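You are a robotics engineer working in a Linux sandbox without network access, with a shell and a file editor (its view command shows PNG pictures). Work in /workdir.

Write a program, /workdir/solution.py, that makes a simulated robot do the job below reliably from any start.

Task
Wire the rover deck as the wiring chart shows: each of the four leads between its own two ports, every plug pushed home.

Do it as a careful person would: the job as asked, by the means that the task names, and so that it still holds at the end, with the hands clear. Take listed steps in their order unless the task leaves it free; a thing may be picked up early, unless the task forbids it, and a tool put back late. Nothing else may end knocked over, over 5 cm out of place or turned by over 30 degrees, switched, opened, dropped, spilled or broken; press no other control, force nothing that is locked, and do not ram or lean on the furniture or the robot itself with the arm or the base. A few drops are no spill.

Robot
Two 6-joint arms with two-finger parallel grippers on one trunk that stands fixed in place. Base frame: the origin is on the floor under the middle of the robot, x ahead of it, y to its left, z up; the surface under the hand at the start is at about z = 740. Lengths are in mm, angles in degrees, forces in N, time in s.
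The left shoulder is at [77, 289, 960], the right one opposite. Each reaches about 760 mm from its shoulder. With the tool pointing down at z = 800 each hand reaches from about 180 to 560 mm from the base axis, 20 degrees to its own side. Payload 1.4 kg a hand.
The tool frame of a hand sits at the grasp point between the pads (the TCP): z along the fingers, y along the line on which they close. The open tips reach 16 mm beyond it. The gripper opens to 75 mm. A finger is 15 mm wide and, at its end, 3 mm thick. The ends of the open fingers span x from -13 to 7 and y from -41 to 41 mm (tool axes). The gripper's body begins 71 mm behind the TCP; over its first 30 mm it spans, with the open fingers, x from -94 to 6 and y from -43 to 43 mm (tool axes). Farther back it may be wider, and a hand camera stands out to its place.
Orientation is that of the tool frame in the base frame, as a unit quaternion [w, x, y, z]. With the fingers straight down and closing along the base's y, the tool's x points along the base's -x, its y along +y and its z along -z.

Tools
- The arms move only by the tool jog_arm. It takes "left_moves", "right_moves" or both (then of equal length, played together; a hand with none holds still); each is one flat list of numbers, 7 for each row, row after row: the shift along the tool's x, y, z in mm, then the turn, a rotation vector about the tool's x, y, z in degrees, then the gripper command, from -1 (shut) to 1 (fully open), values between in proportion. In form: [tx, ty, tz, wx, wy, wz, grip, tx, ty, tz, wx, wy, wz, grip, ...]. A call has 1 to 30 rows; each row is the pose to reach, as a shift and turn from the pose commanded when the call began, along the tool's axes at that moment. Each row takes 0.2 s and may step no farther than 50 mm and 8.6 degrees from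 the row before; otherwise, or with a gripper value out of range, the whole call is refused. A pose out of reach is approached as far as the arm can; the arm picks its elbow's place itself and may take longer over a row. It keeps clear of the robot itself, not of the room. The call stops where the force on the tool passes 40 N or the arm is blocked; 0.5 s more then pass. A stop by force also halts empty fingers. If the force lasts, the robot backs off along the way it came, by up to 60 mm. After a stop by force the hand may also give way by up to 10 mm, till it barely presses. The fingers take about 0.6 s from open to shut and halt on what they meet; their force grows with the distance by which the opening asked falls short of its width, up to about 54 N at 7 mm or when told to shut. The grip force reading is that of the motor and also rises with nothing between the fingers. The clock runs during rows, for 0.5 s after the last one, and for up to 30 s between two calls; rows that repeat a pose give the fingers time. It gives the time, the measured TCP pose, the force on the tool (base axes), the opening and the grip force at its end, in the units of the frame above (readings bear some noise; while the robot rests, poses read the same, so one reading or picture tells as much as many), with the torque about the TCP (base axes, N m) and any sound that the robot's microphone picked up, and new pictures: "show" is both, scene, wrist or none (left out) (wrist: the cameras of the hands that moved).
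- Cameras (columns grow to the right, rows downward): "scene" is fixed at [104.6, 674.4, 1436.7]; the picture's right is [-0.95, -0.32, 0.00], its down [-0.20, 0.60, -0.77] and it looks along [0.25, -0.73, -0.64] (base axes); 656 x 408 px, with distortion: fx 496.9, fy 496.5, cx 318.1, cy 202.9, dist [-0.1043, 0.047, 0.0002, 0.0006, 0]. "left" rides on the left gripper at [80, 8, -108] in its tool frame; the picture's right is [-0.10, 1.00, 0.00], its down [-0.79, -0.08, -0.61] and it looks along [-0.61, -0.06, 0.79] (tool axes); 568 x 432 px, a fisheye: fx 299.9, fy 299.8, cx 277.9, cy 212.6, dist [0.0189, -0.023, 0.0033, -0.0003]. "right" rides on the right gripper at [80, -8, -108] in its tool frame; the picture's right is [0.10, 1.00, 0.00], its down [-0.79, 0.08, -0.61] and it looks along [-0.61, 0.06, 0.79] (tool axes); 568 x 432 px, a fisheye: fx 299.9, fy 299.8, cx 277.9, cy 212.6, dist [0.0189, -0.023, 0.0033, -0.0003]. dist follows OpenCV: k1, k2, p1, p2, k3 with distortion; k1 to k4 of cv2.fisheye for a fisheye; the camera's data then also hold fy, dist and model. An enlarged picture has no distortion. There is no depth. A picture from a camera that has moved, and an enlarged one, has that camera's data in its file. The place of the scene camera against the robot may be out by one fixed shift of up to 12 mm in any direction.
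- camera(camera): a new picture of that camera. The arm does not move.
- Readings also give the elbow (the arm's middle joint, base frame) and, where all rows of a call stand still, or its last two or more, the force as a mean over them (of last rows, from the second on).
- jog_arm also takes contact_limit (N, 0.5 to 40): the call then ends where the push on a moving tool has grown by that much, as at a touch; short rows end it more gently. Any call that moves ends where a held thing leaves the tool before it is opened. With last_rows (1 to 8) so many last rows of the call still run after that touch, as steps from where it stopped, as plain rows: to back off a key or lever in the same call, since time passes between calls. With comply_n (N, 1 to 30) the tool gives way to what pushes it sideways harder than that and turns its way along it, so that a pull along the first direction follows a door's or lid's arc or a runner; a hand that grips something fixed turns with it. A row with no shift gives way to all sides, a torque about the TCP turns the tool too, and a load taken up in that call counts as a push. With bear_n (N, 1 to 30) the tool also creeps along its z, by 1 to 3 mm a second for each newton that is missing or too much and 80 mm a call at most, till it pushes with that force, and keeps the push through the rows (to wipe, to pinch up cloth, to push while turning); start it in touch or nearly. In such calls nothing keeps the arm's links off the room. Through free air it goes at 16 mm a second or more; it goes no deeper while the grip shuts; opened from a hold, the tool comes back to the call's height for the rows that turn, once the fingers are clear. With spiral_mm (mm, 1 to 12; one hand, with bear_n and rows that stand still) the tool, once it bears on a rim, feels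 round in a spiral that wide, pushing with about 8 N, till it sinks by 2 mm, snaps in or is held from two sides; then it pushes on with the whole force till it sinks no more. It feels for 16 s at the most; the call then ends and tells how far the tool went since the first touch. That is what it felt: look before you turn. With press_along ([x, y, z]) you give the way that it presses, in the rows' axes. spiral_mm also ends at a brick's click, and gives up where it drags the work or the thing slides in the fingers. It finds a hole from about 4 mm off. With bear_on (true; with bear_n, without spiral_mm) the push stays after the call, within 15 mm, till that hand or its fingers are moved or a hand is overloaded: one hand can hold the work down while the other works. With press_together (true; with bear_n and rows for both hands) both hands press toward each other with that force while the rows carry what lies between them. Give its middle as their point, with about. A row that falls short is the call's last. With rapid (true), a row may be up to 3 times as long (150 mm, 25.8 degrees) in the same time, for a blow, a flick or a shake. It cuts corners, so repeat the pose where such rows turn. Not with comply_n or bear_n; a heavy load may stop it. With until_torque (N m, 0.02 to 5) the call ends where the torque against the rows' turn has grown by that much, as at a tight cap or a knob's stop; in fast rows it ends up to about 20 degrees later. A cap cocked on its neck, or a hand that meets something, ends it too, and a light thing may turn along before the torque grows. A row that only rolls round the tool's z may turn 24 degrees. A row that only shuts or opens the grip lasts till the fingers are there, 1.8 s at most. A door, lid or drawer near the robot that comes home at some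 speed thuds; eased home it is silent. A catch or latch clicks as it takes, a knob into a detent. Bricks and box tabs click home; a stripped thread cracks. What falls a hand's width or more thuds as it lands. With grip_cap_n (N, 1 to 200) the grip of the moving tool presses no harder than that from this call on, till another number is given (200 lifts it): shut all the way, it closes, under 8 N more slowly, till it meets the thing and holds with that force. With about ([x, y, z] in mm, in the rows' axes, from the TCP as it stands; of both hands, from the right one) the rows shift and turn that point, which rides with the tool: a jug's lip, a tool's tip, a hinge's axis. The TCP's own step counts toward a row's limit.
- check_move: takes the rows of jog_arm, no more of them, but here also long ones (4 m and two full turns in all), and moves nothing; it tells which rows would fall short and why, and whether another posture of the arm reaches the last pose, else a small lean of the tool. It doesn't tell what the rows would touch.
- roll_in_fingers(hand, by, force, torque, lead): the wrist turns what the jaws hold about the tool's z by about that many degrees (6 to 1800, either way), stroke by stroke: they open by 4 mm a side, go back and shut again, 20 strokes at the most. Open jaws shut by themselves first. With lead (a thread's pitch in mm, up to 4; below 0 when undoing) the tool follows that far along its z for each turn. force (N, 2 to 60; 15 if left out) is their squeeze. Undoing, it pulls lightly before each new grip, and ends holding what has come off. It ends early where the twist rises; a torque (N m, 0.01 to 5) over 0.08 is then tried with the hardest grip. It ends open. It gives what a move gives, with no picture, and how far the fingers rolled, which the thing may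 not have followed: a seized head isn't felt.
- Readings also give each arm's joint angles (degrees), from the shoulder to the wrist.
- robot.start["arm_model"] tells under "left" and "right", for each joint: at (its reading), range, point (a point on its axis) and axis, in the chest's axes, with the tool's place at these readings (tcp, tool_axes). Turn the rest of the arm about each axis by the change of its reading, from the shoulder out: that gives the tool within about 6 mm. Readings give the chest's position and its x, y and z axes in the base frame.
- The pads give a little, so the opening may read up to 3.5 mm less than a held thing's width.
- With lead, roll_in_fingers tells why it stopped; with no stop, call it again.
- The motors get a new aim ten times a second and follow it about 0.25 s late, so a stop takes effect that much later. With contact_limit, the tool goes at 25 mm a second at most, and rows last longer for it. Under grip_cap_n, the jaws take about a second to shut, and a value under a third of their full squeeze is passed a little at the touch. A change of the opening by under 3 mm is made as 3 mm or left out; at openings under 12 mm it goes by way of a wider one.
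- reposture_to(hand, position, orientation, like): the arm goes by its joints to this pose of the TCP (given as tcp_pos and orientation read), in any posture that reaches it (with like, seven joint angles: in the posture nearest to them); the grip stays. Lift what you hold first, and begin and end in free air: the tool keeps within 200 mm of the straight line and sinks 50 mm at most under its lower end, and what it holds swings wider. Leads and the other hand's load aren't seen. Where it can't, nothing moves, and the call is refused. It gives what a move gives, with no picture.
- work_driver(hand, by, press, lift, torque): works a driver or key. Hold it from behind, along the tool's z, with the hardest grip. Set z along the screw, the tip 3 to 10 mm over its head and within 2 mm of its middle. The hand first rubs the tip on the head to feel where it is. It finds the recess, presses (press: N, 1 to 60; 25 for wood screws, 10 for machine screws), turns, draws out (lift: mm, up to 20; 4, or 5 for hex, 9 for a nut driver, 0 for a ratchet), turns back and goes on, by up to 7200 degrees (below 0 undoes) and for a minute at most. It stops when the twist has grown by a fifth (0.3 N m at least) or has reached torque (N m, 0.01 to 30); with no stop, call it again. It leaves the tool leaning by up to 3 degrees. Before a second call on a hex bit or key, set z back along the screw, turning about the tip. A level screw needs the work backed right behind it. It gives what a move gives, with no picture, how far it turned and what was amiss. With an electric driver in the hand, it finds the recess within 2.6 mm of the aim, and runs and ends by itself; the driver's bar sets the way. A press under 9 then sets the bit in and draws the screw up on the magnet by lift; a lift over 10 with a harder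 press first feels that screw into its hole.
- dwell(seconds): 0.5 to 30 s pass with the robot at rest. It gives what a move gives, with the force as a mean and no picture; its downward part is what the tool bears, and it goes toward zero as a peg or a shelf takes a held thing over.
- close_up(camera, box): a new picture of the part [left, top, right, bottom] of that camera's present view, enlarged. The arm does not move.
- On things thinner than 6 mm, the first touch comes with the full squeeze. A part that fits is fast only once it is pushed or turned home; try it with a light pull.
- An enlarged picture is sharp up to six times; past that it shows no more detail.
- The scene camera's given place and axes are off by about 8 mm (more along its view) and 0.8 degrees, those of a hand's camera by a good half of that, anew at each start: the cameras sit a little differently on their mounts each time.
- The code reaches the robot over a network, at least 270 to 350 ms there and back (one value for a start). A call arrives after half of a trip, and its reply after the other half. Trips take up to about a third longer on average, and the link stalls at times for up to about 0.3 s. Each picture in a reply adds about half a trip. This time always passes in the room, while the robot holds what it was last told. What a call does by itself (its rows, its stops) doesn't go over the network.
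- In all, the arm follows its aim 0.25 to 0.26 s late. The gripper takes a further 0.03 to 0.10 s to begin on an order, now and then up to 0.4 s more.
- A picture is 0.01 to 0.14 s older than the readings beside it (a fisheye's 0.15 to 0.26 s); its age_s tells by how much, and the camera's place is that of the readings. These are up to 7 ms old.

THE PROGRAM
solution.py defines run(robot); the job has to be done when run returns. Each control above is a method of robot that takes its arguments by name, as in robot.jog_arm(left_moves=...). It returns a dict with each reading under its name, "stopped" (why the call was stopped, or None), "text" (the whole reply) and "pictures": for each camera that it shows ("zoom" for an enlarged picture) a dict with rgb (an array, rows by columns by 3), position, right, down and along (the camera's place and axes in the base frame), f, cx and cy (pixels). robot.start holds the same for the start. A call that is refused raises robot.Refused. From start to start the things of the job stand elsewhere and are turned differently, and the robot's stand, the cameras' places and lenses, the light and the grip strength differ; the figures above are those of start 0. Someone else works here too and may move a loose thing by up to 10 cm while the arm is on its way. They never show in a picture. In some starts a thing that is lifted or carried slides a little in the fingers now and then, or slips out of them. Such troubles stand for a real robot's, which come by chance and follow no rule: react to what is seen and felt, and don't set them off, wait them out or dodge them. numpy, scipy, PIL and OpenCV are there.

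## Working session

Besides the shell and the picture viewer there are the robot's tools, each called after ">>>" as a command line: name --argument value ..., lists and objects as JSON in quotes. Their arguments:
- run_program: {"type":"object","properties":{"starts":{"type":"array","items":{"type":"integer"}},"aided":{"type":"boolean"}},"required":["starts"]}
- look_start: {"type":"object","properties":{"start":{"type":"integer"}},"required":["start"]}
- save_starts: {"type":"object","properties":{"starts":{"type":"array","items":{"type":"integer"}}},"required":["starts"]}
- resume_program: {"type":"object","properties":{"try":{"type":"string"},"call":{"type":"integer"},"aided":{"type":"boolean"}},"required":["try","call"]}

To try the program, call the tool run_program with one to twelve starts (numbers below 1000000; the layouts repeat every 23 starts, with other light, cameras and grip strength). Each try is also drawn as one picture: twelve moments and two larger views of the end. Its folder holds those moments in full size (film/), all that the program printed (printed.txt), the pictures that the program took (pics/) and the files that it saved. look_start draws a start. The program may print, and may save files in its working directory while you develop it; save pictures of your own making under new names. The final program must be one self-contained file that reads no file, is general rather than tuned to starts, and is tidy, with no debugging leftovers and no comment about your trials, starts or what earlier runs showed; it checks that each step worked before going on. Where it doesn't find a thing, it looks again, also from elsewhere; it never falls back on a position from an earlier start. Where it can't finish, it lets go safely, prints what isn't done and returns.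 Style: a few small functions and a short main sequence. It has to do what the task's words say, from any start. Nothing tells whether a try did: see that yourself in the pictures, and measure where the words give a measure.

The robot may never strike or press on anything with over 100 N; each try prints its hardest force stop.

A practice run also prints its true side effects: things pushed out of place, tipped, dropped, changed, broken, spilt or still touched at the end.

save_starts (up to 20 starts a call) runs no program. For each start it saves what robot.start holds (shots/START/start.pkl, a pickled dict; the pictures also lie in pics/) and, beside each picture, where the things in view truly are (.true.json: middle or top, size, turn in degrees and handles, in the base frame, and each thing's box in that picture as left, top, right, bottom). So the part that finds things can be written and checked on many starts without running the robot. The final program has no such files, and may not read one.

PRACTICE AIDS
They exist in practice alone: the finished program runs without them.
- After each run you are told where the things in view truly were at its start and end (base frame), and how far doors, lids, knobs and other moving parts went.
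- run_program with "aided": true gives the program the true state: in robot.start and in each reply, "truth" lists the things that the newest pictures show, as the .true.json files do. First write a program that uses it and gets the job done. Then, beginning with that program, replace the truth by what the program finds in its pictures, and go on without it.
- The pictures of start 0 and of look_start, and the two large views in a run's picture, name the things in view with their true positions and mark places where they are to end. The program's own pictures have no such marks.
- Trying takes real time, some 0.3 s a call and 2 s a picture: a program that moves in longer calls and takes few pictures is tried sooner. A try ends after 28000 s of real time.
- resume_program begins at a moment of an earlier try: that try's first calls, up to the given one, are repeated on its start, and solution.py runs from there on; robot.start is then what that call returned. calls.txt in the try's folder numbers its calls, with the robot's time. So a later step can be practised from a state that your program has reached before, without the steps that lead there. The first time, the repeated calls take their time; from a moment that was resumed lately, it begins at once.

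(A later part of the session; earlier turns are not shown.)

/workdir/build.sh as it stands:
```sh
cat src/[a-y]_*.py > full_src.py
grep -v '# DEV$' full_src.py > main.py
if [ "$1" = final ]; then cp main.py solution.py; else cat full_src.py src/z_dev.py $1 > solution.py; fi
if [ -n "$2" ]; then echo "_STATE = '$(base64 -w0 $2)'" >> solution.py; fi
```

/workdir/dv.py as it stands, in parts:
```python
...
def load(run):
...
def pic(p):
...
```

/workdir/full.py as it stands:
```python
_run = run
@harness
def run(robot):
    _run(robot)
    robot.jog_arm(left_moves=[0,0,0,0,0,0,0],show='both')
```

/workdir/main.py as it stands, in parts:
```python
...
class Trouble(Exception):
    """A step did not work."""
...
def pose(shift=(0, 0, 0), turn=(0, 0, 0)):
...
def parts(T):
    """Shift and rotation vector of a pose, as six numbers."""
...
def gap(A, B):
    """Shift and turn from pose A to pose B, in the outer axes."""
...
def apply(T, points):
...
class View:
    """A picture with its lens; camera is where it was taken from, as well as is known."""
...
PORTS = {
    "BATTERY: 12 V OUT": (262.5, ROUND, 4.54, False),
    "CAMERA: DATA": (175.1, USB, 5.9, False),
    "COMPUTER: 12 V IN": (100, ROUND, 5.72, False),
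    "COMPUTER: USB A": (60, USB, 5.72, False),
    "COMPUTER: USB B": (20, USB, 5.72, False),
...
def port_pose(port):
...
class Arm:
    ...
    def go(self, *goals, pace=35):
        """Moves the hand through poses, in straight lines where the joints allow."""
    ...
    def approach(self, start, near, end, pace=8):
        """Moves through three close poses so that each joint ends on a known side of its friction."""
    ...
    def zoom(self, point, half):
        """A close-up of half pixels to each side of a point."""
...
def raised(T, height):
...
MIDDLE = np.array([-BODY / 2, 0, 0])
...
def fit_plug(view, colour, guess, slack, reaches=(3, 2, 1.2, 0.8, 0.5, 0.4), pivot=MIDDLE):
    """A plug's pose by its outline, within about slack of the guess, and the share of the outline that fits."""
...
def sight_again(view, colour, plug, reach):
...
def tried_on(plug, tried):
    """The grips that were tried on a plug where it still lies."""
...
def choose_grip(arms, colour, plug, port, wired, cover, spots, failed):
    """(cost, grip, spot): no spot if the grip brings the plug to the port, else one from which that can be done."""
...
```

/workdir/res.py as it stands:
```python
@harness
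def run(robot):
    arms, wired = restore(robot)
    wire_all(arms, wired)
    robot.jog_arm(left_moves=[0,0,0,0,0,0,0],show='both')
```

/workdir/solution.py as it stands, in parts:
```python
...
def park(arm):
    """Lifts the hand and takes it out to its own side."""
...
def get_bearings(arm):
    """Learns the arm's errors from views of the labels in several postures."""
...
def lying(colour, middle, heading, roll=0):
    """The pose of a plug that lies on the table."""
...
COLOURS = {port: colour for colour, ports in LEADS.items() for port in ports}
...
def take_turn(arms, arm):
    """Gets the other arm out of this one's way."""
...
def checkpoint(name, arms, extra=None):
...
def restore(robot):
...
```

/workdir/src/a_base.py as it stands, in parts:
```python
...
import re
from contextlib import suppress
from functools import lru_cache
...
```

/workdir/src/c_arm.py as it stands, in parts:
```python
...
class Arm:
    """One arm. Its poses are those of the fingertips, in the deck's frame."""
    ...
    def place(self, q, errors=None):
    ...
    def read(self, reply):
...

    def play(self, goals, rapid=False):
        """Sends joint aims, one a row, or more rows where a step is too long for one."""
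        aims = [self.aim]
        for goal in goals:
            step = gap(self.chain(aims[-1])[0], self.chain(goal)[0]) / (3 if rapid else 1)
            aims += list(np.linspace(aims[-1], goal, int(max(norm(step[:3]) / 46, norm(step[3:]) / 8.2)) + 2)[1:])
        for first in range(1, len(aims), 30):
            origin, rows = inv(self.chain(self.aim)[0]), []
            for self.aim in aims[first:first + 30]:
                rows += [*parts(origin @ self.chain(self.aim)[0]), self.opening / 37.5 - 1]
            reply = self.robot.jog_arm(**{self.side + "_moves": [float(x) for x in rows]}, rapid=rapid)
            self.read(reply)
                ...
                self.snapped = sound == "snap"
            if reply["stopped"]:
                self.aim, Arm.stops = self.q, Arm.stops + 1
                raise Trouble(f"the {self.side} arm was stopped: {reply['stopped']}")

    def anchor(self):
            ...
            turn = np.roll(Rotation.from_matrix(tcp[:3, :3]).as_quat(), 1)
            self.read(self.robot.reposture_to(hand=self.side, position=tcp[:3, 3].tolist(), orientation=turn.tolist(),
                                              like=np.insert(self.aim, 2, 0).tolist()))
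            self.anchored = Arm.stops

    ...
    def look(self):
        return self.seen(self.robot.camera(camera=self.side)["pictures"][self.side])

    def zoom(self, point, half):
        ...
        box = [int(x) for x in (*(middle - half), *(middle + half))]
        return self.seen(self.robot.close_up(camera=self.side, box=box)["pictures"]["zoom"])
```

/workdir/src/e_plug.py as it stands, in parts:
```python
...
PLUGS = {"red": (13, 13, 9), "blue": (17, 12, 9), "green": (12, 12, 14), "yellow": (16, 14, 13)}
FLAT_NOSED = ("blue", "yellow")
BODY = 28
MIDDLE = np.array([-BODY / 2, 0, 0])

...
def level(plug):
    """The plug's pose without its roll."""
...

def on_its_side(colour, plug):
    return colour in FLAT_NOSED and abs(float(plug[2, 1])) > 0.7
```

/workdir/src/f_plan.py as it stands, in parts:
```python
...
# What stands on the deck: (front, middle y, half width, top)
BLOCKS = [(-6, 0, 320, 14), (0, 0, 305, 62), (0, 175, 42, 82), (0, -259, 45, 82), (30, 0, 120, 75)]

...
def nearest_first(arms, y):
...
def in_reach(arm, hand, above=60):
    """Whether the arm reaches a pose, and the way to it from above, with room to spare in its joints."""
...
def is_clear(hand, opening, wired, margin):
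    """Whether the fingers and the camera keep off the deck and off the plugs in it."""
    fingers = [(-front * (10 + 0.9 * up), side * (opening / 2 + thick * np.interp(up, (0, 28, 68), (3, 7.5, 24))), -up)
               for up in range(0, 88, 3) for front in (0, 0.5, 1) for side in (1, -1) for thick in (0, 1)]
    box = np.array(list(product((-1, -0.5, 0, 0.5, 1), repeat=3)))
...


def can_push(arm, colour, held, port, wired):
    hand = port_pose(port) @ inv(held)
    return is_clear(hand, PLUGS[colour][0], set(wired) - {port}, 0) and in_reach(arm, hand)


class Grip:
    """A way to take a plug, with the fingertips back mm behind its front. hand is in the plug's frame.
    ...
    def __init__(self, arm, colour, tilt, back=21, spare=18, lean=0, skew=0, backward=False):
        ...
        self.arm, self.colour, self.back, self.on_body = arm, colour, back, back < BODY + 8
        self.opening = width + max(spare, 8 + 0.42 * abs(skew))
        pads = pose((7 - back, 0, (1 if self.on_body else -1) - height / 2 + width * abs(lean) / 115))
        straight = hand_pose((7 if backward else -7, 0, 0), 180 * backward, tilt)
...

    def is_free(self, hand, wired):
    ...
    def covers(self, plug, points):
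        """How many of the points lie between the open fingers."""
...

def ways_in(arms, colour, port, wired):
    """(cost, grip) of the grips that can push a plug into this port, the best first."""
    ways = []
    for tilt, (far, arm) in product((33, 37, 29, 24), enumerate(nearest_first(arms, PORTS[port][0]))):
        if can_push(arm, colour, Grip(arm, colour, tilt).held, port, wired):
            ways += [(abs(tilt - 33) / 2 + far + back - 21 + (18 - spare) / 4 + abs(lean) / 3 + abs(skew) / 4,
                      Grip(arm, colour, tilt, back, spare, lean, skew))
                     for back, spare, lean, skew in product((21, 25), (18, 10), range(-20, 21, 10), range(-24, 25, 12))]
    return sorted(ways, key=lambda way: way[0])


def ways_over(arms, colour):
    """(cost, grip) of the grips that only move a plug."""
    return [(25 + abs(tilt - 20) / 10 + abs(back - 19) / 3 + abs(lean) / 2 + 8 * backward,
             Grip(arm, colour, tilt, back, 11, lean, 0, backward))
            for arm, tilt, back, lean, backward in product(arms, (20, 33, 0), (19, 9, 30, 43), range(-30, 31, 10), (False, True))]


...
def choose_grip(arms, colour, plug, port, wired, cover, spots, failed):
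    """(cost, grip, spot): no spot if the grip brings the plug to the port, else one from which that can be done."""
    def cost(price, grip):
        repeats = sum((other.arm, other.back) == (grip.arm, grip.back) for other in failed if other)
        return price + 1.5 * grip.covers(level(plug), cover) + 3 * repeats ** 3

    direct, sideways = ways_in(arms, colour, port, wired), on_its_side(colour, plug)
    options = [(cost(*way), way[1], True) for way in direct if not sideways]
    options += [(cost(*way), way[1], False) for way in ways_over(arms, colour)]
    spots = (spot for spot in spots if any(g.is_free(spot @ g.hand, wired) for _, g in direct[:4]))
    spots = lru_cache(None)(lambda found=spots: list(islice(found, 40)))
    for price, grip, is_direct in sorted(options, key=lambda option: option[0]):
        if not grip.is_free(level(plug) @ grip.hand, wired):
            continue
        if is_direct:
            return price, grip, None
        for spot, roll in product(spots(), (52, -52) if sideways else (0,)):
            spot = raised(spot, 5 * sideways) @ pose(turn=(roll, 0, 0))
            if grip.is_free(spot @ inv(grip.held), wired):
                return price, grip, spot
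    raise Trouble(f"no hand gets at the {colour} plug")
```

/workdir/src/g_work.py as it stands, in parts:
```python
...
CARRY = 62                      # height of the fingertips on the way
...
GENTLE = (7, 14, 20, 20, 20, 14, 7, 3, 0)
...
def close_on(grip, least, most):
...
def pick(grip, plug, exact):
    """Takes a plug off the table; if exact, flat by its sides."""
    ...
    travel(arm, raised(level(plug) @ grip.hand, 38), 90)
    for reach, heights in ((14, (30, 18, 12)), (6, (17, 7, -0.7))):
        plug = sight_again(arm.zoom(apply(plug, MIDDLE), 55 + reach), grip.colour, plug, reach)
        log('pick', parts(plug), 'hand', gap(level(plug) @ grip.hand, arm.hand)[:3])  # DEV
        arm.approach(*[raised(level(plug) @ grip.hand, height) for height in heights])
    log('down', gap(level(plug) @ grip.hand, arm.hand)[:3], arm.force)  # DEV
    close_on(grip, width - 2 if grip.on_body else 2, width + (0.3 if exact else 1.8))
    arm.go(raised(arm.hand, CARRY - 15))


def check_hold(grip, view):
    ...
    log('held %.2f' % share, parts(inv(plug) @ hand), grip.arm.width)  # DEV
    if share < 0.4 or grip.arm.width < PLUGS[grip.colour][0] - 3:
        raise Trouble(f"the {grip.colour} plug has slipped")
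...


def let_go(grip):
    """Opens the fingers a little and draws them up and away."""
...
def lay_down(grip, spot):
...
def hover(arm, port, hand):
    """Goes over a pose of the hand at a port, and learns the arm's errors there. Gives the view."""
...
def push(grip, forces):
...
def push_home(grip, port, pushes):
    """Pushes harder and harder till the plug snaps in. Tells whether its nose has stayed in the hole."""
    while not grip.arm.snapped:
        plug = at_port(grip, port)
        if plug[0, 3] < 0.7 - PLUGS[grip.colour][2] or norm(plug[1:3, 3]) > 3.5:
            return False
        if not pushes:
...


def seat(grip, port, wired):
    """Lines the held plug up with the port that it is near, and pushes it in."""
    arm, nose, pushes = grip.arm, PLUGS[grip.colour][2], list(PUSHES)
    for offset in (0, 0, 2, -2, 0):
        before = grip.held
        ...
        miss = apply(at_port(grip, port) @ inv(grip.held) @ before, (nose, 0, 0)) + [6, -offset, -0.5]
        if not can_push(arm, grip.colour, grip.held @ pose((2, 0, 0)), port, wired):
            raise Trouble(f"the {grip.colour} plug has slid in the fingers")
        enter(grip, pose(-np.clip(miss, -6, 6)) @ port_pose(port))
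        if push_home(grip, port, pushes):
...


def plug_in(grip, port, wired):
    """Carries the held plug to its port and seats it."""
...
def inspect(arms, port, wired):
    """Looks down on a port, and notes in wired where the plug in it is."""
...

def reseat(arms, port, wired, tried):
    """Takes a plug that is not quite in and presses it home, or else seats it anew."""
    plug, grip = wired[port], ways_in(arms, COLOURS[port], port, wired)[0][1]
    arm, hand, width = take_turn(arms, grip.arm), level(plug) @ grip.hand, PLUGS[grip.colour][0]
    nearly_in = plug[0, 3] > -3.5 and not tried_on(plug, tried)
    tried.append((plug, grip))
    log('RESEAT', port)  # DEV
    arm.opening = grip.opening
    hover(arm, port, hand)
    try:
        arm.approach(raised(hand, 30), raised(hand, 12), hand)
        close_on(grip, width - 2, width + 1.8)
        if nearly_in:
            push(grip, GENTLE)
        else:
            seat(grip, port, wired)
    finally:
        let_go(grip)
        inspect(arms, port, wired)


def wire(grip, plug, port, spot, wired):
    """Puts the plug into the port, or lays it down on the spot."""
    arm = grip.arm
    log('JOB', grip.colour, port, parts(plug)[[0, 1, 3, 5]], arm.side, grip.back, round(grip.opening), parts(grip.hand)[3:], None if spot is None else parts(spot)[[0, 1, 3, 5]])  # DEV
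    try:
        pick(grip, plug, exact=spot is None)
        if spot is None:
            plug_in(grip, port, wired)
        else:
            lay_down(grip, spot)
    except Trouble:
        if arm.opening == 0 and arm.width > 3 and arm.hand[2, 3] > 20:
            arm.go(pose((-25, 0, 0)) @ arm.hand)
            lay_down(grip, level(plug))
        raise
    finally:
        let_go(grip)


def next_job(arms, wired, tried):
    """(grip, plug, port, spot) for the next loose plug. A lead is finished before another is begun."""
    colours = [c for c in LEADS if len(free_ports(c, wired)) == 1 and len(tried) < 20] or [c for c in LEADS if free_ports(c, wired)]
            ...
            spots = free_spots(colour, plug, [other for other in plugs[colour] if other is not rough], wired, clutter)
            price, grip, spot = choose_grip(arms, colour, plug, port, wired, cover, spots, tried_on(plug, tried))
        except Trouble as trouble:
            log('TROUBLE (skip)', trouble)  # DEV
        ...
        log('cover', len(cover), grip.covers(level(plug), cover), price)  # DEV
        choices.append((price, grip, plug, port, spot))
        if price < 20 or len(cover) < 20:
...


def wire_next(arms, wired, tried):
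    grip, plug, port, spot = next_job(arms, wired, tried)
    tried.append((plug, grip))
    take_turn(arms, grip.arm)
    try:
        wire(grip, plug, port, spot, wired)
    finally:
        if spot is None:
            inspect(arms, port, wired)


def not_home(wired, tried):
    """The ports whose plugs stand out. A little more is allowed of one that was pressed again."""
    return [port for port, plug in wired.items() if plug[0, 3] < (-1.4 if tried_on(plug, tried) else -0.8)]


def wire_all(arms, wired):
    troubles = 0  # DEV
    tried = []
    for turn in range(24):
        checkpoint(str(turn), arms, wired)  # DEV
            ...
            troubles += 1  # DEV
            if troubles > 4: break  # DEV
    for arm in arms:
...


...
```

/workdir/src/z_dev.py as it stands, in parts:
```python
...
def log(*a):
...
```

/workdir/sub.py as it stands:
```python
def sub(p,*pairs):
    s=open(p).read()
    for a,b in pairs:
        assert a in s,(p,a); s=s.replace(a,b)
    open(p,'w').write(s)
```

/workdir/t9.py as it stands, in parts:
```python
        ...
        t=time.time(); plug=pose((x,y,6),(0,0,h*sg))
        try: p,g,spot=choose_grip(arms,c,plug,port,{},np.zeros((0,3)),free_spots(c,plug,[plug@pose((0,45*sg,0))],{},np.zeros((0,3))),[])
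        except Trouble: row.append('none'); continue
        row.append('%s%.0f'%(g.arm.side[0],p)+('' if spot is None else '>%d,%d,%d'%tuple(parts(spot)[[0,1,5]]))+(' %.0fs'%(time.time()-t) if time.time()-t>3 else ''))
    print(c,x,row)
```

```bash
cd /workdir && python3 - <<'E'
from sub import sub
sub('src/f_plan.py',
("BLOCKS = [(-6, 0, 320, 14), (0, 0, 305, 62), (0, 175, 42, 82), (0, -259, 45, 82), (30, 0, 120, 75)]",
 "BLOCKS = [(-6, 0, 320, 14), (0, 0, 305, 62), (0, 175, 42, 83), (6, -259, 45, 82), (30, 0, 120, 75)]"),
("""    fingers = [(-front * (10 + 0.9 * up), side * (opening / 2 + thick * np.interp(up, (0, 28, 68), (3, 7.5, 24))), -up)
               for up in range(0, 88, 3)""",
"""    fingers = [(-front * (10 + 1.07 * up), side * (opening / 2 + thick * (3 + 0.3 * up)), -up)
               for up in range(0, 88, 2)"""),
("""def can_push(arm, colour, held, port, wired):
    hand = port_pose(port) @ inv(held)
    return is_clear(hand, PLUGS[colour][0], set(wired) - {port}, 0) and in_reach(arm, hand)
""",
"""def can_push(grip, port, wired, margin):
    hand = port_pose(port) @ inv(grip.held)
    return is_clear(hand, PLUGS[grip.colour][0], set(wired) - {port}, margin) and in_reach(grip.arm, hand)
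"""),
("""        self.opening = width + max(spare, 8 + 0.42 * abs(skew))
""","""        self.opening = (width if self.on_body else CORD) + max(spare, 8 + 0.42 * abs(skew))
"""),
('''def ways_in(arms, colour, port, wired):
    """(cost, grip) of the grips that can push a plug into this port, the best first."""
    ways = []
    for tilt, (far, arm) in product((33, 37, 29, 24), enumerate(nearest_first(arms, PORTS[port][0]))):
        if can_push(arm, colour, Grip(arm, colour, tilt).held, port, wired):
            ways += [(abs(tilt - 33) / 2 + far + back - 21 + (18 - spare) / 4 + abs(lean) / 3 + abs(skew) / 4,
                      Grip(arm, colour, tilt, back, spare, lean, skew))
                     for back, spare, lean, skew in product((21, 25), (18, 10), range(-20, 21, 10), range(-24, 25, 12))]
    return sorted(ways, key=lambda way: way[0])


def ways_over(arms, colour):
    """(cost, grip) of the grips that only move a plug."""
    return [(25 + abs(tilt - 20) / 10 + abs(back - 19) / 3 + abs(lean) / 2 + 8 * backward,
             Grip(arm, colour, tilt, back, 11, lean, 0, backward))
            for arm, tilt, back, lean, backward in product(arms, (20, 33, 0), (19, 9, 30, 43), range(-30, 31, 10), (False, True))]
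''',
'''def ways_in(arms, colour, port, wired, roll=0):
    """(cost, grip) of the grips that can push a plug into this port, the best first."""
    ways = []
    for tilt, back, (far, arm) in product((33, 38, 29, 24), (21, 25), enumerate(nearest_first(arms, PORTS[port][0]))):
        if can_push(Grip(arm, colour, tilt, back), port, wired, 2.5):
            ways += [(abs(tilt - 33) / 2 + far + back - 21 + (18 - spare) / 4 + abs(lean) / 3 + abs(skew) / 4,
                      Grip(arm, colour, tilt, back, spare, roll + lean, skew))
                     for spare, lean, skew in product((18, 10), (0, -10, 10), range(-24, 25, 12))]
    return sorted(ways, key=lambda way: way[0])


def ways_over(arms, colour, roll):
    """(cost, grip) of the grips that only move a plug, by its body or by its cord."""
    holds = [*product((20, 33, 0), (19, 9, 30), (False, True)), (33, 47, False), (10, 45, True)]
    return [(25 + abs(tilt - 20) / 10 + abs(back - 19) / 3 + abs(lean - roll) / 2 + 8 * backward,
             Grip(arm, colour, tilt, back, 11, lean, 0, backward))
            for arm, (tilt, back, backward), lean in product(arms, holds, range(-30, 31, 10))]
'''),
('''    """(cost, grip, spot): no spot if the grip brings the plug to the port, else one from which that can be done."""
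    def cost(price, grip):
        repeats = sum((other.arm, other.back) == (grip.arm, grip.back) for other in failed if other)
        return price + 1.5 * grip.covers(level(plug), cover) + 3 * repeats ** 3

    direct, sideways = ways_in(arms, colour, port, wired), on_its_side(colour, plug)
    options = [(cost(*way), way[1], True) for way in direct if not sideways]
    options += [(cost(*way), way[1], False) for way in ways_over(arms, colour)]
    spots = (spot for spot in spots if any(g.is_free(spot @ g.hand, wired) for _, g in direct[:4]))
    spots = lru_cache(None)(lambda found=spots: list(islice(found, 40)))
    for price, grip, is_direct in sorted(options, key=lambda option: option[0]):
        if not grip.is_free(level(plug) @ grip.hand, wired):
            continue
        if is_direct:
            return price, grip, None
        for spot, roll in product(spots(), (52, -52) if sideways else (0,)):
            spot = raised(spot, 5 * sideways) @ pose(turn=(roll, 0, 0))
            if grip.is_free(spot @ inv(grip.held), wired):
                return price, grip, spot
    raise Trouble(f"no hand gets at the {colour} plug")
''',
'''    """(cost, grip, port, spot). No port if the grip only gets the plug to the spot, a better place to take it from."""
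    def cost(price, grip, goal):
        repeats = sum((other.arm, other.back) == (grip.arm, grip.back) for other in failed if other)
        covered = grip.covers(level(plug), cover)
        return price + 1.5 * covered + 200 * bool(goal and covered > 30) + 3 * repeats ** 3, grip, goal

    sideways = on_its_side(colour, plug)
    options = [cost(*way, port) for way in ways_in(arms, colour, port, wired, roll_of(plug)) if not sideways]
    options += [cost(*way, None) for way in ways_over(arms, colour, roll_of(plug))]
    best = [grip for _, grip in ways_in(arms, colour, port, wired)[:4]]
    spots = list(islice((spot for spot in spots if any(grip.is_free(spot @ grip.hand, wired) for grip in best)), 40))
    for price, grip, goal in sorted(options, key=lambda option: option[0]):
        if grip.is_free(level(plug) @ grip.hand, wired):
            for spot, roll in product(spots + [level(plug)] * bool(goal), (52, -52) if sideways else (0,)):
                spot = raised(spot, 5 * sideways) @ pose(turn=(roll, 0, 0))
                if grip.is_free(spot @ inv(grip.held), wired):
                    return price, grip, goal, spot
    raise Trouble(f"no hand gets at the {colour} plug")
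'''))
sub('src/e_plug.py',
("BODY = 28\n","BODY, CORD = 28, 5      # length of the body, thickness of the cord\n"),
('''def on_its_side(''','''def roll_of(plug):
    """By how much a plug stands on an edge."""
    roll = (np.degrees(np.arctan2(plug[2, 1], plug[2, 2])) + 45) % 90 - 45
    return roll if abs(roll) > 12 else 0


def on_its_side('''))
E
sh build.sh full.py; sed -i 's/p,g,spot=choose_grip/p,g,goal,spot=choose_grip/; s/if spot is None else/if goal else/' t9.py; time python3 t9.py
```

```text
green -14 ['r8', 'r39>-86,38,75', 'none', 'none', 'none']
green -20 ['r3', 'r5', 'r46>-86,13,75', 'l53>-106,-11,75', 'l53>-126,-61,75']
green -28 ['r2', 'r2', 'r5', 'r35>-126,-11,75', 'r35>-126,-61,75']
green -38 ['r0', 'r0', 'r2', 'r8', 'r30>-86,13,75']
green -55 ['r0', 'r0', 'r0', 'r3', 'r11']
green -75 ['r0', 'r0', 'r0', 'r3', 'r6']
blue -14 ['l12', 'l41>-86,-38,-75', 'none', 'none', 'none']
blue -20 ['l6', 'l8', 'l46>-86,-13,-75', 'none', 'r53>-126,61,-75']
blue -28 ['l2', 'l4', 'l9', 'l40>-126,11,-75', 'l40>-126,61,-75']
blue -38 ['l2', 'l2', 'l6', 'l12', 'l30>-146,61,-75']
blue -55 ['l2', 'l2', 'l2', 'l7', 'l27>-166,61,-75']
blue -75 ['l2', 'l2', 'l2', 'l6', 'l8']
real	0m27.779s
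user	0m27.896s
sys	0m0.044s
```

```bash
cd /workdir && cat > t14.py <<'E'
from dv import *
import main as M, multiprocessing as mp
orig=M.coloured
def job(d):
    st,rec=load(d); fits=pickle.load(open(d+'/fits.pkl','rb')); out=[]; best={}
    for f in fits:
        if f[2]=='blue' and (f[0] not in best or f[5][1]>best[f[0]][5][1]) and f[4][0]>1: best[f[0]]=f
    for n,cam,c,guess,slack,(P,share) in best.values():
        if not rec[n][2]['pictures'] or share<0.15: continue
        v=M.View(pic(list(rec[n][2]['pictures'].values())[0])); v.camera=cam; row=[]
        for least in (0.25,0.15,0.1):
            M.coloured=lambda rgb,col,l=0.4: orig(rgb,col,least if l==0.25 else l)
            Q,s=M.fit_plug(v,c,guess,slack)
            if least==0.25: P=Q
            row+=[s,np.linalg.norm(M.apply(Q,M.MIDDLE)-M.apply(P,M.MIDDLE))]
        out.append((d[5:],n+1,slack[0],*row))
    return out
with mp.Pool(8) as p: R=sum(p.map(job,sorted(glob.glob('runs/030*')+glob.glob('runs/027*'))),[])
A=np.array([r[2:] for r in R])
for kind in (2,3,4):
    a=A[A[:,0]==kind]; print(kind,len(a))
    for i in (1,3,5): print('   share',np.percentile(a[:,i],[0,2,10,50]),'moved',np.percentile(a[:,i+1],[50,90,98,100]))
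for r in R:
    if (r[3]<0.55 and max(r[3],r[5],r[7])>0.3) or r[6]>1 or r[3]-r[5]>0.08: print(r[:2],np.array(r[2:]))
E
nproc; time python3 t14.py
```

```text
2
2 208
   share [0.4  0.55 0.64 0.78] moved [0. 0. 0. 0.]
   share [0.39 0.58 0.68 0.79] moved [0.06 0.22 0.59 1.58]
   share [0.28 0.53 0.69 0.79] moved [0.07 0.27 0.61 1.59]
3 79
   share [0.77 0.89 0.96 1.  ] moved [0. 0. 0. 0.]
   share [0.72 0.79 0.91 1.  ] moved [0.03 0.09 0.14 0.28]
   share [0.73 0.8  0.9  0.99] moved [0.03 0.1  0.15 0.27]
4 317
   share [0.17 0.28 0.6  0.96] moved [0. 0. 0. 0.]
   share [0.17 0.27 0.59 0.99] moved [ 0.11  0.69  1.61 12.69]
   share [0.17 0.26 0.58 0.99] moved [ 0.17  0.81  2.13 14.22]
('027_start10', 173) [3.   1.   0.   0.88 0.05 0.87 0.05]
('027_start10', 335) [3.   0.99 0.   0.9  0.04 0.9  0.04]
('027_start11', 72) [4.   0.4  0.   0.41 0.21 0.41 0.05]
('027_start11', 120) [4.   0.4  0.   0.41 0.01 0.41 0.17]
('027_start13', 144) [2.   0.71 0.   0.5  0.17 0.5  0.17]
('027_start13', 146) [2.   0.54 0.   0.5  0.23 0.52 0.31]
('027_start13', 151) [3.   0.88 0.   0.73 0.16 0.74 0.16]
('027_start13', 452) [3.   0.89 0.   0.72 0.28 0.73 0.27]
('027_start15', 43) [4.   0.81 0.   0.8  1.61 0.81 1.81]
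('027_start15', 44) [ 4.    0.53  0.    0.52  0.68  0.55 10.29]
('027_start15', 69) [4.   0.72 0.   0.76 1.16 0.76 1.7 ]
('027_start15', 92) [4.   0.73 0.   0.75 1.1  0.75 1.79]
('027_start16', 125) [2.   0.81 0.   0.72 0.68 0.71 0.69]
('027_start16', 127) [2.   0.78 0.   0.69 0.15 0.69 0.15]
('027_start18', 408) [2.   0.49 0.   0.74 1.58 0.78 1.59]
('027_start19', 244) [4.   0.64 0.   0.93 1.06 0.95 1.02]
('027_start19', 279) [4.   0.84 0.   1.   1.07 1.   1.07]
('027_start20', 170) [3.   1.   0.   0.91 0.11 0.91 0.12]
('027_start20', 332) [3.   1.   0.   0.91 0.1  0.91 0.1 ]
('027_start21', 160) [4.   0.34 0.   0.34 0.78 0.35 1.23]
('027_start21', 173) [4.   0.31 0.   0.31 0.04 0.32 0.4 ]
('027_start21', 178) [4.   0.46 0.   0.45 0.15 0.44 0.39]
('027_start21', 189) [4.   0.25 0.   0.25 1.61 0.25 1.59]
('027_start21', 203) [4.   0.21 0.   0.21 1.09 0.22 1.46]
('027_start21', 208) [4.   0.45 0.   0.46 0.27 0.45 0.41]
('027_start21', 219) [4.   0.31 0.   0.34 0.61 0.33 1.38]
('027_start21', 234) [4.   0.32 0.   0.33 0.06 0.33 0.19]
('027_start21', 239) [4.   0.46 0.   0.46 0.24 0.45 0.27]
('027_start21', 252) [4.   0.33 0.   0.34 0.87 0.34 0.73]
('027_start21', 265) [4.   0.33 0.   0.32 1.45 0.32 1.44]
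('027_start21', 269) [4.   0.45 0.   0.44 0.11 0.44 0.15]
('027_start21', 280) [4.   0.34 0.   0.34 0.96 0.34 0.18]
('027_start21', 310) [4.   0.32 0.   0.34 1.16 0.33 0.65]
('027_start21', 325) [4.   0.33 0.   0.32 0.68 0.32 0.57]
('027_start21', 355) [4.   0.31 0.   0.32 0.83 0.32 1.03]
('030_start0', 416) [3.   1.   0.   0.88 0.03 0.88 0.04]
('030_start1', 193) [3.   0.98 0.   0.86 0.13 0.86 0.13]
('030_start15', 43) [4.   0.81 0.   0.81 1.72 0.81 1.87]
('030_start15', 44) [4.   0.53 0.   0.54 0.34 0.54 0.29]
('030_start15', 59) [2.   0.4  0.   0.39 0.36 0.28 1.32]
('030_start15', 73) [4.   0.82 0.   0.81 1.5  0.81 1.63]
('030_start15', 74) [ 4.    0.56  0.    0.53 12.69  0.51 14.22]
('030_start15', 83) [4.   0.77 0.   0.9  1.44 1.   1.73]
('030_start19', 143) [4.   0.47 0.   0.62 2.13 0.65 2.55]
('030_start19', 175) [4.   0.48 0.   0.63 3.22 0.71 3.63]
('030_start2', 104) [2.   0.75 0.   0.65 0.42 0.7  0.52]
('030_start21', 54) [4.   0.31 0.   0.46 7.12 0.47 7.55]
('030_start21', 142) [4.   0.98 0.   1.   1.96 1.   2.25]
('030_start3', 182) [4.   0.68 0.   0.71 1.21 0.83 0.3 ]
('030_start4', 100) [2.   0.53 0.   0.69 0.28 0.76 0.28]
('030_start5', 59) [2.   0.94 0.   0.68 0.77 0.87 0.43]
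('030_start5', 82) [2.   0.54 0.   0.58 0.83 0.69 0.76]
('030_start5', 195) [2.   0.74 0.   0.66 0.35 0.7  0.15]
('030_start6', 125) [4.   0.66 0.   0.96 1.52 0.98 1.76]
real	0m26.583s
user	0m51.643s
sys	0m0.366s
```

```bash
cd /workdir && python3 - <<'E'
from sub import sub
sub('src/g_work.py',
('''    for reach, heights in ((14, (30, 18, 12)), (6, (17, 7, -0.7))):
        plug = sight_again(arm.zoom(apply(plug, MIDDLE), 55 + reach), grip.colour, plug, reach)
        log('pick', parts(plug), 'hand', gap(level(plug) @ grip.hand, arm.hand)[:3])  # DEV
        arm.approach(*[raised(level(plug) @ grip.hand, height) for height in heights])
    log('down', gap(level(plug) @ grip.hand, arm.hand)[:3], arm.force)  # DEV
    close_on(grip, width - 2 if grip.on_body else 2, width + (0.3 if exact else 1.8))
    arm.go(raised(arm.hand, CARRY - 15))
''',
'''    plug = sight_again(arm.zoom(apply(plug, MIDDLE), 69), grip.colour, plug, 14)
    log('pick', parts(plug), 'hand', gap(level(plug) @ grip.hand, arm.hand)[:3])  # DEV
    arm.approach(*[raised(level(plug) @ grip.hand, height) for height in (30, 18, 12)])
    with suppress(Trouble):     # from so near, glare can hide its colour
        plug = sight_again(arm.zoom(apply(plug, MIDDLE), 61), grip.colour, plug, 6)
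    log('pick', parts(plug), 'hand', gap(level(plug) @ grip.hand, arm.hand)[:3])  # DEV
    arm.approach(*[raised(level(plug) @ grip.hand, height) for height in (17, 7, -0.7)])
    log('down', gap(level(plug) @ grip.hand, arm.hand)[:3], arm.force)  # DEV
    if gap(level(plug) @ grip.hand, arm.hand)[2] > 8 and arm.force[2] > 12:
        raise Trouble(f"something keeps the fingers from the {grip.colour} plug")
    close_on(grip, width - 2 if grip.on_body else 2, width + (0.3 if exact else 1.8))


def lift(arm, crossing):
    """Lifts the hand, and away from the leads that cross its plug so that they slide off."""
    away = (arm.hand[:3, 3] - crossing.mean(0)) * [1, 1, 0] if len(crossing) > 10 else np.zeros(3)
    goals = [pose(far * away / max(norm(away), 1)) @ raised(arm.hand, CARRY - 15) for far in (70, 45, 20, 0)]
    log('lift', len(crossing), away) if len(crossing) else 0  # DEV
    arm.go(raised(arm.hand, 20), next((T for T in goals if T[0, 3] < -70 and in_reach(arm, T, 0)), goals[-1]))
'''),
("    if share < 0.4 or grip.arm.width","    if share < 0.25 or grip.arm.width"),
("""        if plug[0, 3] < 0.7 - PLUGS[grip.colour][2] or norm(plug[1:3, 3]) > 3.5:
""","""        if plug[0, 3] < -8.3 or norm(plug[1:3, 3]) > 3.5 or norm(parts(plug)[4:]) > 6:
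"""),
('''Tells whether its nose has stayed in the hole."""''','''Tells whether its nose has stayed straight in the hole."""'''),
("""        if not can_push(arm, grip.colour, grip.held @ pose((2, 0, 0)), port, wired):
            raise Trouble(f"the {grip.colour} plug has slid in the fingers")
""","""        if not can_push(grip, port, wired, -1) or inv(grip.held)[2, 3] > 0:
            raise Trouble(f"the {grip.colour} plug sits badly in the fingers")
"""),
("    for offset in (0, 0, 2, -2, 0):","    for offset in (0, 0, 0, 2, -2, 0):"),
('''def wire(grip, plug, port, spot, wired):
    """Puts the plug into the port, or lays it down on the spot."""
    arm = grip.arm
    log('JOB', grip.colour, port, parts(plug)[[0, 1, 3, 5]], arm.side, grip.back, round(grip.opening), parts(grip.hand)[3:], None if spot is None else parts(spot)[[0, 1, 3, 5]])  # DEV
    try:
        pick(grip, plug, exact=spot is None)
        if spot is None:
            plug_in(grip, port, wired)
        else:
            lay_down(grip, spot)
    except Trouble:
        if arm.opening == 0 and arm.width > 3 and arm.hand[2, 3] > 20:
            arm.go(pose((-25, 0, 0)) @ arm.hand)
            lay_down(grip, level(plug))
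        raise
''','''def wire(grip, port, spot, plug, cover, wired):
    """Puts the plug into the port. If there is none, or that fails, lays it down on the spot."""
    arm = grip.arm
    log('JOB', grip.colour, port or 'over', parts(plug)[[0, 1, 3, 5]], arm.side, grip.back, round(grip.opening), parts(grip.hand)[3:], None if port else parts(spot)[[0, 1, 3, 5]])  # DEV
    try:
        pick(grip, plug, exact=bool(port))
        if port:
            lift(arm, cover[np.abs(apply(inv(level(plug)), cover)[:, 1]) < 9])
            plug_in(grip, port, wired)
        else:
            lay_down(grip, spot)
    except Trouble:
        if arm.opening == 0 and arm.width > 3 and arm.hand[2, 3] > 20:
            arm.go(pose((-25 * (arm.hand[0, 3] > -70), 0, 0)) @ arm.hand)
            lay_down(grip, spot)
        raise
'''),
('''    """(grip, plug, port, spot) for the next loose plug.''','''    """(grip, port, spot, plug, cover) for the next loose plug.'''),
("""            price, grip, spot = choose_grip(arms, colour, plug, port, wired, cover, spots, tried_on(plug, tried))
""","""            price, grip, port, spot = choose_grip(arms, colour, plug, port, wired, cover, spots, tried_on(plug, tried))
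"""),
("        choices.append((price, grip, plug, port, spot))","        choices.append((price, grip, port, spot, plug, cover))"),
("    grip, plug, port, spot = next_job(arms, wired, tried)","    grip, port, spot, plug, cover = next_job(arms, wired, tried)"),
("""        wire(grip, plug, port, spot, wired)
    finally:
        if spot is None:""","""        wire(grip, port, spot, plug, cover, wired)
    finally:
        if port:"""),
("for turn in range(24):","for turn in range(40):"),
("if troubles > 4: break","if troubles > 9: break"),
)
E
sh build.sh full.py && python3 -c "import main" && grep -n "wired)\[0\]\[1\]" src/*.py
```

```text
src/g_work.py:179:    plug, grip = wired[port], ways_in(arms, COLOURS[port], port, wired)[0][1]
```

```bash
cd /workdir && python3 - <<'E'
from sub import sub
import re
s=open('src/g_work.py').read()
a=s.index('def reseat('); b=s.index('def next_job(')
s=s[:a]+'''def reseat(arms, port, wired, tried):
    """Takes a plug that is not quite in and presses it home, or else seats it anew."""
    plug, grip = wired[port], ways_in(arms, COLOURS[port], port, wired)[0][1]
    arm, hand, width = take_turn(arms, grip.arm), level(plug) @ grip.hand, PLUGS[grip.colour][0]
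    nearly_in = plug[0, 3] > -3.5 and not tried_on(plug, tried)
    tried.append((plug, grip))
    log('RESEAT', port)  # DEV
    arm.opening = grip.opening
    hover(arm, port, hand)
    with handling(arms, grip, port, lying(grip.colour, (-100, plug[1, 3]), 0), wired):
        arm.approach(raised(hand, 30), raised(hand, 12), hand)
        close_on(grip, width - 2, width + 1.8)
        if nearly_in:
            push(grip, GENTLE)
        else:
            seat(grip, port, wired)


'''+s[b:]
a=s.index('def wire_next('); b=s.index('def not_home(')
s=s[:a]+'''def wire_next(arms, wired, tried):
    """Puts the next plug into its port, or first moves it to a better place."""
    grip, port, spot, plug, cover = next_job(arms, wired, tried)
    arm = take_turn(arms, grip.arm)
    tried.append((plug, grip))
    log('JOB', grip.colour, port or 'over', parts(plug)[[0, 1, 3, 5]], arm.side, grip.back, round(grip.opening), parts(grip.hand)[3:], None if port else parts(spot)[[0, 1, 3, 5]])  # DEV
    with handling(arms, grip, port, spot, wired):
        pick(grip, plug, exact=bool(port))
        if port:
            lift(arm, cover[np.abs(apply(inv(level(plug)), cover)[:, 1]) < 9])
            plug_in(grip, port, wired)
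        else:
            lay_down(grip, spot)


'''+s[b:]
a=s.index('def reseat(')
s=s[:a]+'''@contextmanager
def handling(arms, grip, port, spot, wired):
    """Ends with letting go and a look at the port. After trouble, a plug still held is laid on the spot."""
    arm = grip.arm
    try:
        yield
    except Trouble:
        if arm.opening == 0 and arm.width > 3 and arm.hand[2, 3] > 20:
            arm.go(pose((-25 if arm.hand[0, 3] > -70 else 0, 0, 0)) @ arm.hand)
            lay_down(grip, spot)
        raise
    finally:
        let_go(grip)
        if port:
            inspect(arms, port, wired)


'''+s[a:]
a=s.index('def wire_all(')
s=s[:a]+'''def wire_all(arms, wired, tried):
    """Works till a last look along the deck shows every plug home."""
    troubles = 0  # DEV
    for _ in range(40):
        checkpoint(str(_), arms, wired)  # DEV
        try:
            if not_home(wired, tried):
                reseat(arms, not_home(wired, tried)[0], wired, tried)
            elif len(wired) < len(COLOURS):
                wire_next(arms, wired, tried)
            else:
                for port in sorted(COLOURS, key=lambda port: PORTS[port][0]):
                    inspect(arms, port, wired)
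                if len(wired) == len(COLOURS) and not not_home(wired, tried):
                    return
        except Trouble as trouble:
            print("Trying again:", trouble)
            log('TROUBLE', trouble)  # DEV
            troubles += 1  # DEV
            if troubles > 9: break  # DEV


def run(robot):
    arms, wired, tried = [Arm(robot, side) for side in ("left", "right")], {}, []
    try:
        for arm in arms:
            park(arm)
        for arm in arms:
            get_bearings(arm)
            log(arm.errors)  # DEV
        wire_all(arms, wired, tried)
    except Trouble as trouble:
        print("Giving up:", trouble)
    for arm in arms:
        with suppress(Trouble):
            park(arm)
    for port in COLOURS:
        if port not in wired or port in not_home(wired, tried):
            print(f"Not done: no {COLOURS[port]} plug is home in {port}.")
'''
open('src/g_work.py','w').write(s)
sub('src/a_base.py',("from contextlib import suppress","from contextlib import contextmanager, suppress"))
sub('src/c_arm.py',
('''    def play(self, goals, rapid=False):''','''    def ask(self, control, **arguments):
        try:
            return getattr(self.robot, control)(**arguments)
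        except self.robot.Refused as refusal:
            self.halt(refusal)

    def halt(self, reason):
        self.aim, Arm.stops = self.q, Arm.stops + 1
        raise Trouble(f"the {self.side} arm halted: {reason}")

    def play(self, goals, rapid=False):'''),
('''self.robot.jog_arm(**{self.side + "_moves": [float(x) for x in rows]}, rapid=rapid)''','''self.ask("jog_arm", **{self.side + "_moves": [float(x) for x in rows]}, rapid=rapid)'''),
('''                self.aim, Arm.stops = self.q, Arm.stops + 1
                raise Trouble(f"the {self.side} arm was stopped: {reply['stopped']}")
''','''                self.halt(reply["stopped"])
'''),
('''            self.read(self.robot.reposture_to(hand=self.side, position=tcp[:3, 3].tolist(), orientation=turn.tolist(),
                                              like=np.insert(self.aim, 2, 0).tolist()))
''','''            self.read(self.ask("reposture_to", hand=self.side, position=tcp[:3, 3].tolist(),
                               orientation=turn.tolist(), like=np.insert(self.aim, 2, 0).tolist()))
'''),
('self.robot.camera(camera=self.side)','self.ask("camera", camera=self.side)'),
('self.robot.close_up(camera=self.side, box=box)','self.ask("close_up", camera=self.side, box=box)'))
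open('res.py','w').write('''@harness
def run(robot):
    arms, wired = restore(robot)
    wire_all(arms, wired, [])
    for arm in arms: park(arm)
    robot.jog_arm(left_moves=[0,0,0,0,0,0,0],show='both')
''')
E
sh build.sh res.py runs/030_start0/cp_7.pkl && python3 -c "import main, solution"; grep -c . solution.py; grep -l Refused runs/*/log.txt
```

```text
1076
runs/024_start10/log.txt
```

>>> resume_program --try "runs/030_start0" --call 283

```text
start 0: the program ran to its end; ended at 914 s after 121 calls; force stops 0; side effects: none; picture: runs/031_start0/film.png
truly, at the start (base frame, mm): red deck lead middle [283.0, 155.0, 743.0]; red plug middle [250.0, 48.0, 746.0], turned 175.0 degrees; red plug middle [296.0, 44.0, 746.0], turned 175.0 degrees; blue deck lead middle [380.0, 186.0, 743.0]; blue plug middle [393.0, 76.0, 746.0], turned -161.0 degrees; blue plug middle [436.0, 90.0, 746.0], turned -161.0 degrees; green deck lead middle [422.0, -109.0, 743.0]; green plug middle [403.0, 4.0, 746.0], turned -2.0 degrees; green plug middle [449.0, 2.0, 746.0], turned -2.0 degrees; yellow deck lead middle [237.0, -233.0, 742.0]; yellow plug middle [270.0, -115.0, 747.0], turned -26.0 degrees; yellow plug middle [311.0, -135.0, 747.0], turned -26.0 degrees
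truly, at the end (base frame, mm): red deck lead middle [365.0, 181.0, 759.0]; red plug middle [466.0, 100.0, 776.0], turned -90.0 degrees; red plug middle [466.0, 262.0, 776.0], turned -90.0 degrees; blue deck lead middle [364.0, 97.0, 758.0]; blue plug middle [466.0, 20.0, 776.0], turned -90.0 degrees; blue plug middle [466.0, 175.0, 776.0], turned -89.0 degrees; green deck lead middle [370.0, -117.0, 758.0]; green plug middle [468.0, -20.0, 776.0], turned -89.0 degrees; green plug middle [468.0, -172.0, 776.0], turned -89.0 degrees; yellow deck lead middle [366.0, -156.0, 760.0]; yellow plug middle [468.0, -60.0, 776.0], turned -90.0 degrees; yellow plug middle [468.0, -260.0, 776.0], turned -91.0 degrees; gps receiver middle [410.0, 520.0, 748.0], turned -90.0 degrees; teal mailer right inner wall middle [373.0, 617.0, 741.0], turned to 0.0 degrees (shut 90.0, open 0.0); teal mailer right wall top middle [373.0, 649.0, 741.0], turned to 0.0 degrees (shut 90.0, open 0.0); teal mailer right front ear middle [291.0, 691.0, 741.0], turned to -0.0 degrees (shut 90.0, open 0.0)
truly, parts that move: teal mailer right inner wall turns from 90 (shut) to 0 (open) degrees: 0 at the start, 0 to 0 on the way, 0 at the end; teal mailer right wall top turns from 90 (shut) to 0 (open) degrees: 0 at the start, 0 to 0 on the way, 0 at the end; teal mailer right front ear turns from 90 (shut) to 0 (open) degrees: -0 at the start, -0 to -0 on the way, -0 at the end; teal mailer right outer wall turns from 90 (shut) to 0 (open) degrees: -0 at the start, -0 to -0 on the way, -0 at the end
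```

```bash
cd /workdir && python3 jb.py 031_start0; grep -h "lift\|down" runs/031_start0/log.txt; sh build.sh res.py runs/030_start5/cp_11.pkl
```

```text
0 cp0 cand @32 y over [-208 -104 r1 h57] r b47 o16 (4 147 13) ->[-121 -89 r0 h50] w6.7
42 cp1 @48 y SCANN [-128 -91 r0 h62] r b21 o34 (0 147 0) w15.1 |-19.7 |-3.1SS =>0.3(1.0)
72 cp2 @77 y NET A [-238 -66 r0 h109] r b21 o34 (0 147 0) w15.1 |-19.9 |-2.7SS =>0.1(1.0)
102 cp3 =>0.1(1.0) =>0.1(1.0) =>0.0(1.0) =>0.3(1.0) =>0.5(1.0) =>0.0(1.0) =>-0.1(1.0) =>-0.1(1.0)
37 down [-2.01 -1.23  2.71] [-3.1 -2.5 12.7]
53 down [-1.82 -1.44  0.95] [-1.6 -0.4  4.3]
54 lift 70 [10.22 19.88 -0.  ]
83 down [-1.65 -0.66  0.59] [ 0.3 -0.3  7.4]
```

>>> resume_program --try "runs/030_start5" --call 396

```text
start 5: the program ran to its end; ended at 1022 s after 83 calls; force stops 1, the hardest at 40 N; side effects: none; picture: runs/032_start5/film.png
truly, at the start (base frame, mm): red deck lead middle [425.0, 377.0, 743.0]; red plug middle [400.0, 268.0, 746.0], turned 179.0 degrees; red plug middle [446.0, 267.0, 746.0], turned 179.0 degrees; blue deck lead middle [474.0, 252.0, 744.0]; blue plug middle [459.0, 144.0, 746.0], turned -179.0 degrees; blue plug middle [505.0, 145.0, 746.0], turned -179.0 degrees; green deck lead middle [393.0, -33.0, 743.0]; green plug middle [406.0, 78.0, 746.0], turned -18.0 degrees; green plug middle [449.0, 69.0, 746.0], turned -18.0 degrees; yellow deck lead middle [269.0, -55.0, 740.0]; yellow plug middle [312.0, 72.0, 747.0], turned -21.0 degrees; yellow plug middle [347.0, 24.0, 747.0], turned -25.0 degrees
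truly, at the end (base frame, mm): red deck lead middle [417.0, 266.0, 761.0]; red plug middle [516.0, 200.0, 776.0], turned -90.0 degrees; red plug middle [516.0, 362.0, 776.0], turned -90.0 degrees; blue deck lead middle [420.0, 223.0, 760.0]; blue plug middle [516.0, 120.0, 776.0], turned -91.0 degrees; blue plug middle [515.0, 275.0, 776.0], turned -89.0 degrees; green deck lead middle [416.0, -15.0, 760.0]; green plug middle [518.0, 80.0, 776.0], turned -89.0 degrees; green plug middle [517.0, -72.0, 776.0], turned -90.0 degrees; yellow deck lead middle [412.0, -45.0, 760.0]; yellow plug middle [518.0, 40.0, 776.0], turned -91.0 degrees; yellow plug middle [518.0, -160.0, 776.0], turned -90.0 degrees; gps receiver middle [460.0, 620.0, 748.0], turned -90.0 degrees
truly, parts that move: teal mailer right inner wall turns from 90 (shut) to 0 (open) degrees: 0 at the start, 0 to 0 on the way, 0 at the end; teal mailer right wall top turns from 90 (shut) to 0 (open) degrees: 0 at the start, 0 to 0 on the way, 0 at the end
```

```bash
cd /workdir && python3 jb.py 032_start5; grep -h "lift\|down" runs/032_start5/log.txt; sh build.sh res.py runs/030_start1/cp_8.pkl
```

```text
0 cp0 RESEAT : SERIAL w10.9 =>-1.2(1.0)
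10 cp1 @15 y over [-137 -127 r0 h-24] r b45 o16 (-179 0 16) c42 ->[-97 -106 r0 h-25] w6.8
26 cp2 @36 y SCANN [-96 -112 r1 h-24] r b21 o34 (0 147 0) w15.0 |-19.9 |-3.5 |-2.9SS =>0.2(1.0)
63 cp3 =>0.3(1.0) =>-1.1(1.0) =>-0.1(1.0) =>-0.2(1.0) =>0.2(1.0) =>0.1(1.0) =>-0.6(1.0) =>-0.2(1.0)
21 down [0.39 0.56 6.21] [ 0.  -0.4  7.1]
41 down [0.08 0.21 0.72] [0.2 0.2 3. ]
```

>>> resume_program --try "runs/030_start1" --call 283

```text
start 1: the program ran to its end; ended at 1322 s after 307 calls; force stops 1, the hardest at 46 N; side effects: none; picture: runs/033_start1/film.png
truly, at the start (base frame, mm): red deck lead middle [391.0, 102.0, 743.0]; red plug middle [366.0, 15.0, 746.0], turned 146.0 degrees; red plug middle [404.0, -11.0, 746.0], turned 146.0 degrees; blue deck lead middle [418.0, 193.0, 743.0]; blue plug middle [419.0, 81.0, 746.0], turned -168.0 degrees; blue plug middle [463.0, 91.0, 746.0], turned -168.0 degrees; green deck lead middle [439.0, -215.0, 743.0]; green plug middle [469.0, -105.0, 746.0], turned -29.0 degrees; green plug middle [511.0, -127.0, 746.0], turned -27.0 degrees; yellow deck lead middle [383.0, -204.0, 744.0]; yellow plug middle [376.0, -83.0, 747.0], turned -4.0 degrees; yellow plug middle [421.0, -86.0, 747.0], turned -9.0 degrees; gps receiver middle [460.0, 470.0, 748.0], turned -90.0 degrees; teal mailer right inner wall middle [424.0, 567.0, 741.0], turned to 0.0 degrees (shut 90.0, open 0.0); teal mailer right front ear middle [341.0, 641.0, 741.0], turned to -0.0 degrees (shut 90.0, open 0.0); teal mailer right wall top middle [424.0, 599.0, 741.0], turned to 0.0 degrees (shut 90.0, open 0.0)
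truly, at the end (base frame, mm): red deck lead middle [436.0, 121.0, 763.0]; red plug middle [516.0, 50.0, 776.0], turned -90.0 degrees; red plug middle [516.0, 212.0, 776.0], turned -89.0 degrees; blue deck lead middle [422.0, 68.0, 754.0]; blue plug middle [516.0, -29.0, 776.0], turned -92.0 degrees; blue plug middle [515.0, 126.0, 775.0], turned -92.0 degrees; green deck lead middle [416.0, -155.0, 755.0]; green plug middle [518.0, -70.0, 776.0], turned -90.0 degrees; green plug middle [518.0, -222.0, 776.0], turned -90.0 degrees; yellow deck lead middle [442.0, -217.0, 768.0]; yellow plug middle [518.0, -110.0, 776.0], turned -89.0 degrees; yellow plug middle [518.0, -310.0, 776.0], turned -91.0 degrees; gps receiver middle [460.0, 470.0, 748.0], turned -90.0 degrees; teal mailer right inner wall middle [424.0, 567.0, 741.0], turned to 0.0 degrees (shut 90.0, open 0.0); teal mailer right wall top middle [424.0, 599.0, 741.0], turned to 0.0 degrees (shut 90.0, open 0.0); teal mailer right front ear middle [341.0, 641.0, 741.0], turned to -0.0 degrees (shut 90.0, open 0.0)
truly, parts that move: teal mailer right inner wall turns from 90 (shut) to 0 (open) degrees: 0 at the start, 0 to 0 on the way, 0 at the end; teal mailer right front ear turns from 90 (shut) to 0 (open) degrees: -0 at the start, -0 to -0 on the way, -0 at the end; teal mailer right wall top turns from 90 (shut) to 0 (open) degrees: 0 at the start, 0 to 0 on the way, 0 at the end
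Trying again: the fingers did not close on the yellow plug alone
Trying again: the fingers did not close on the yellow plug alone
Trying again: the fingers did not close on the yellow plug alone
Trying again: the fingers did not close on the yellow plug alone
Trying again: the fingers did not close on the yellow plug alone
Trying again: the red plug does not enter BATTERY: 12 V OUT
```

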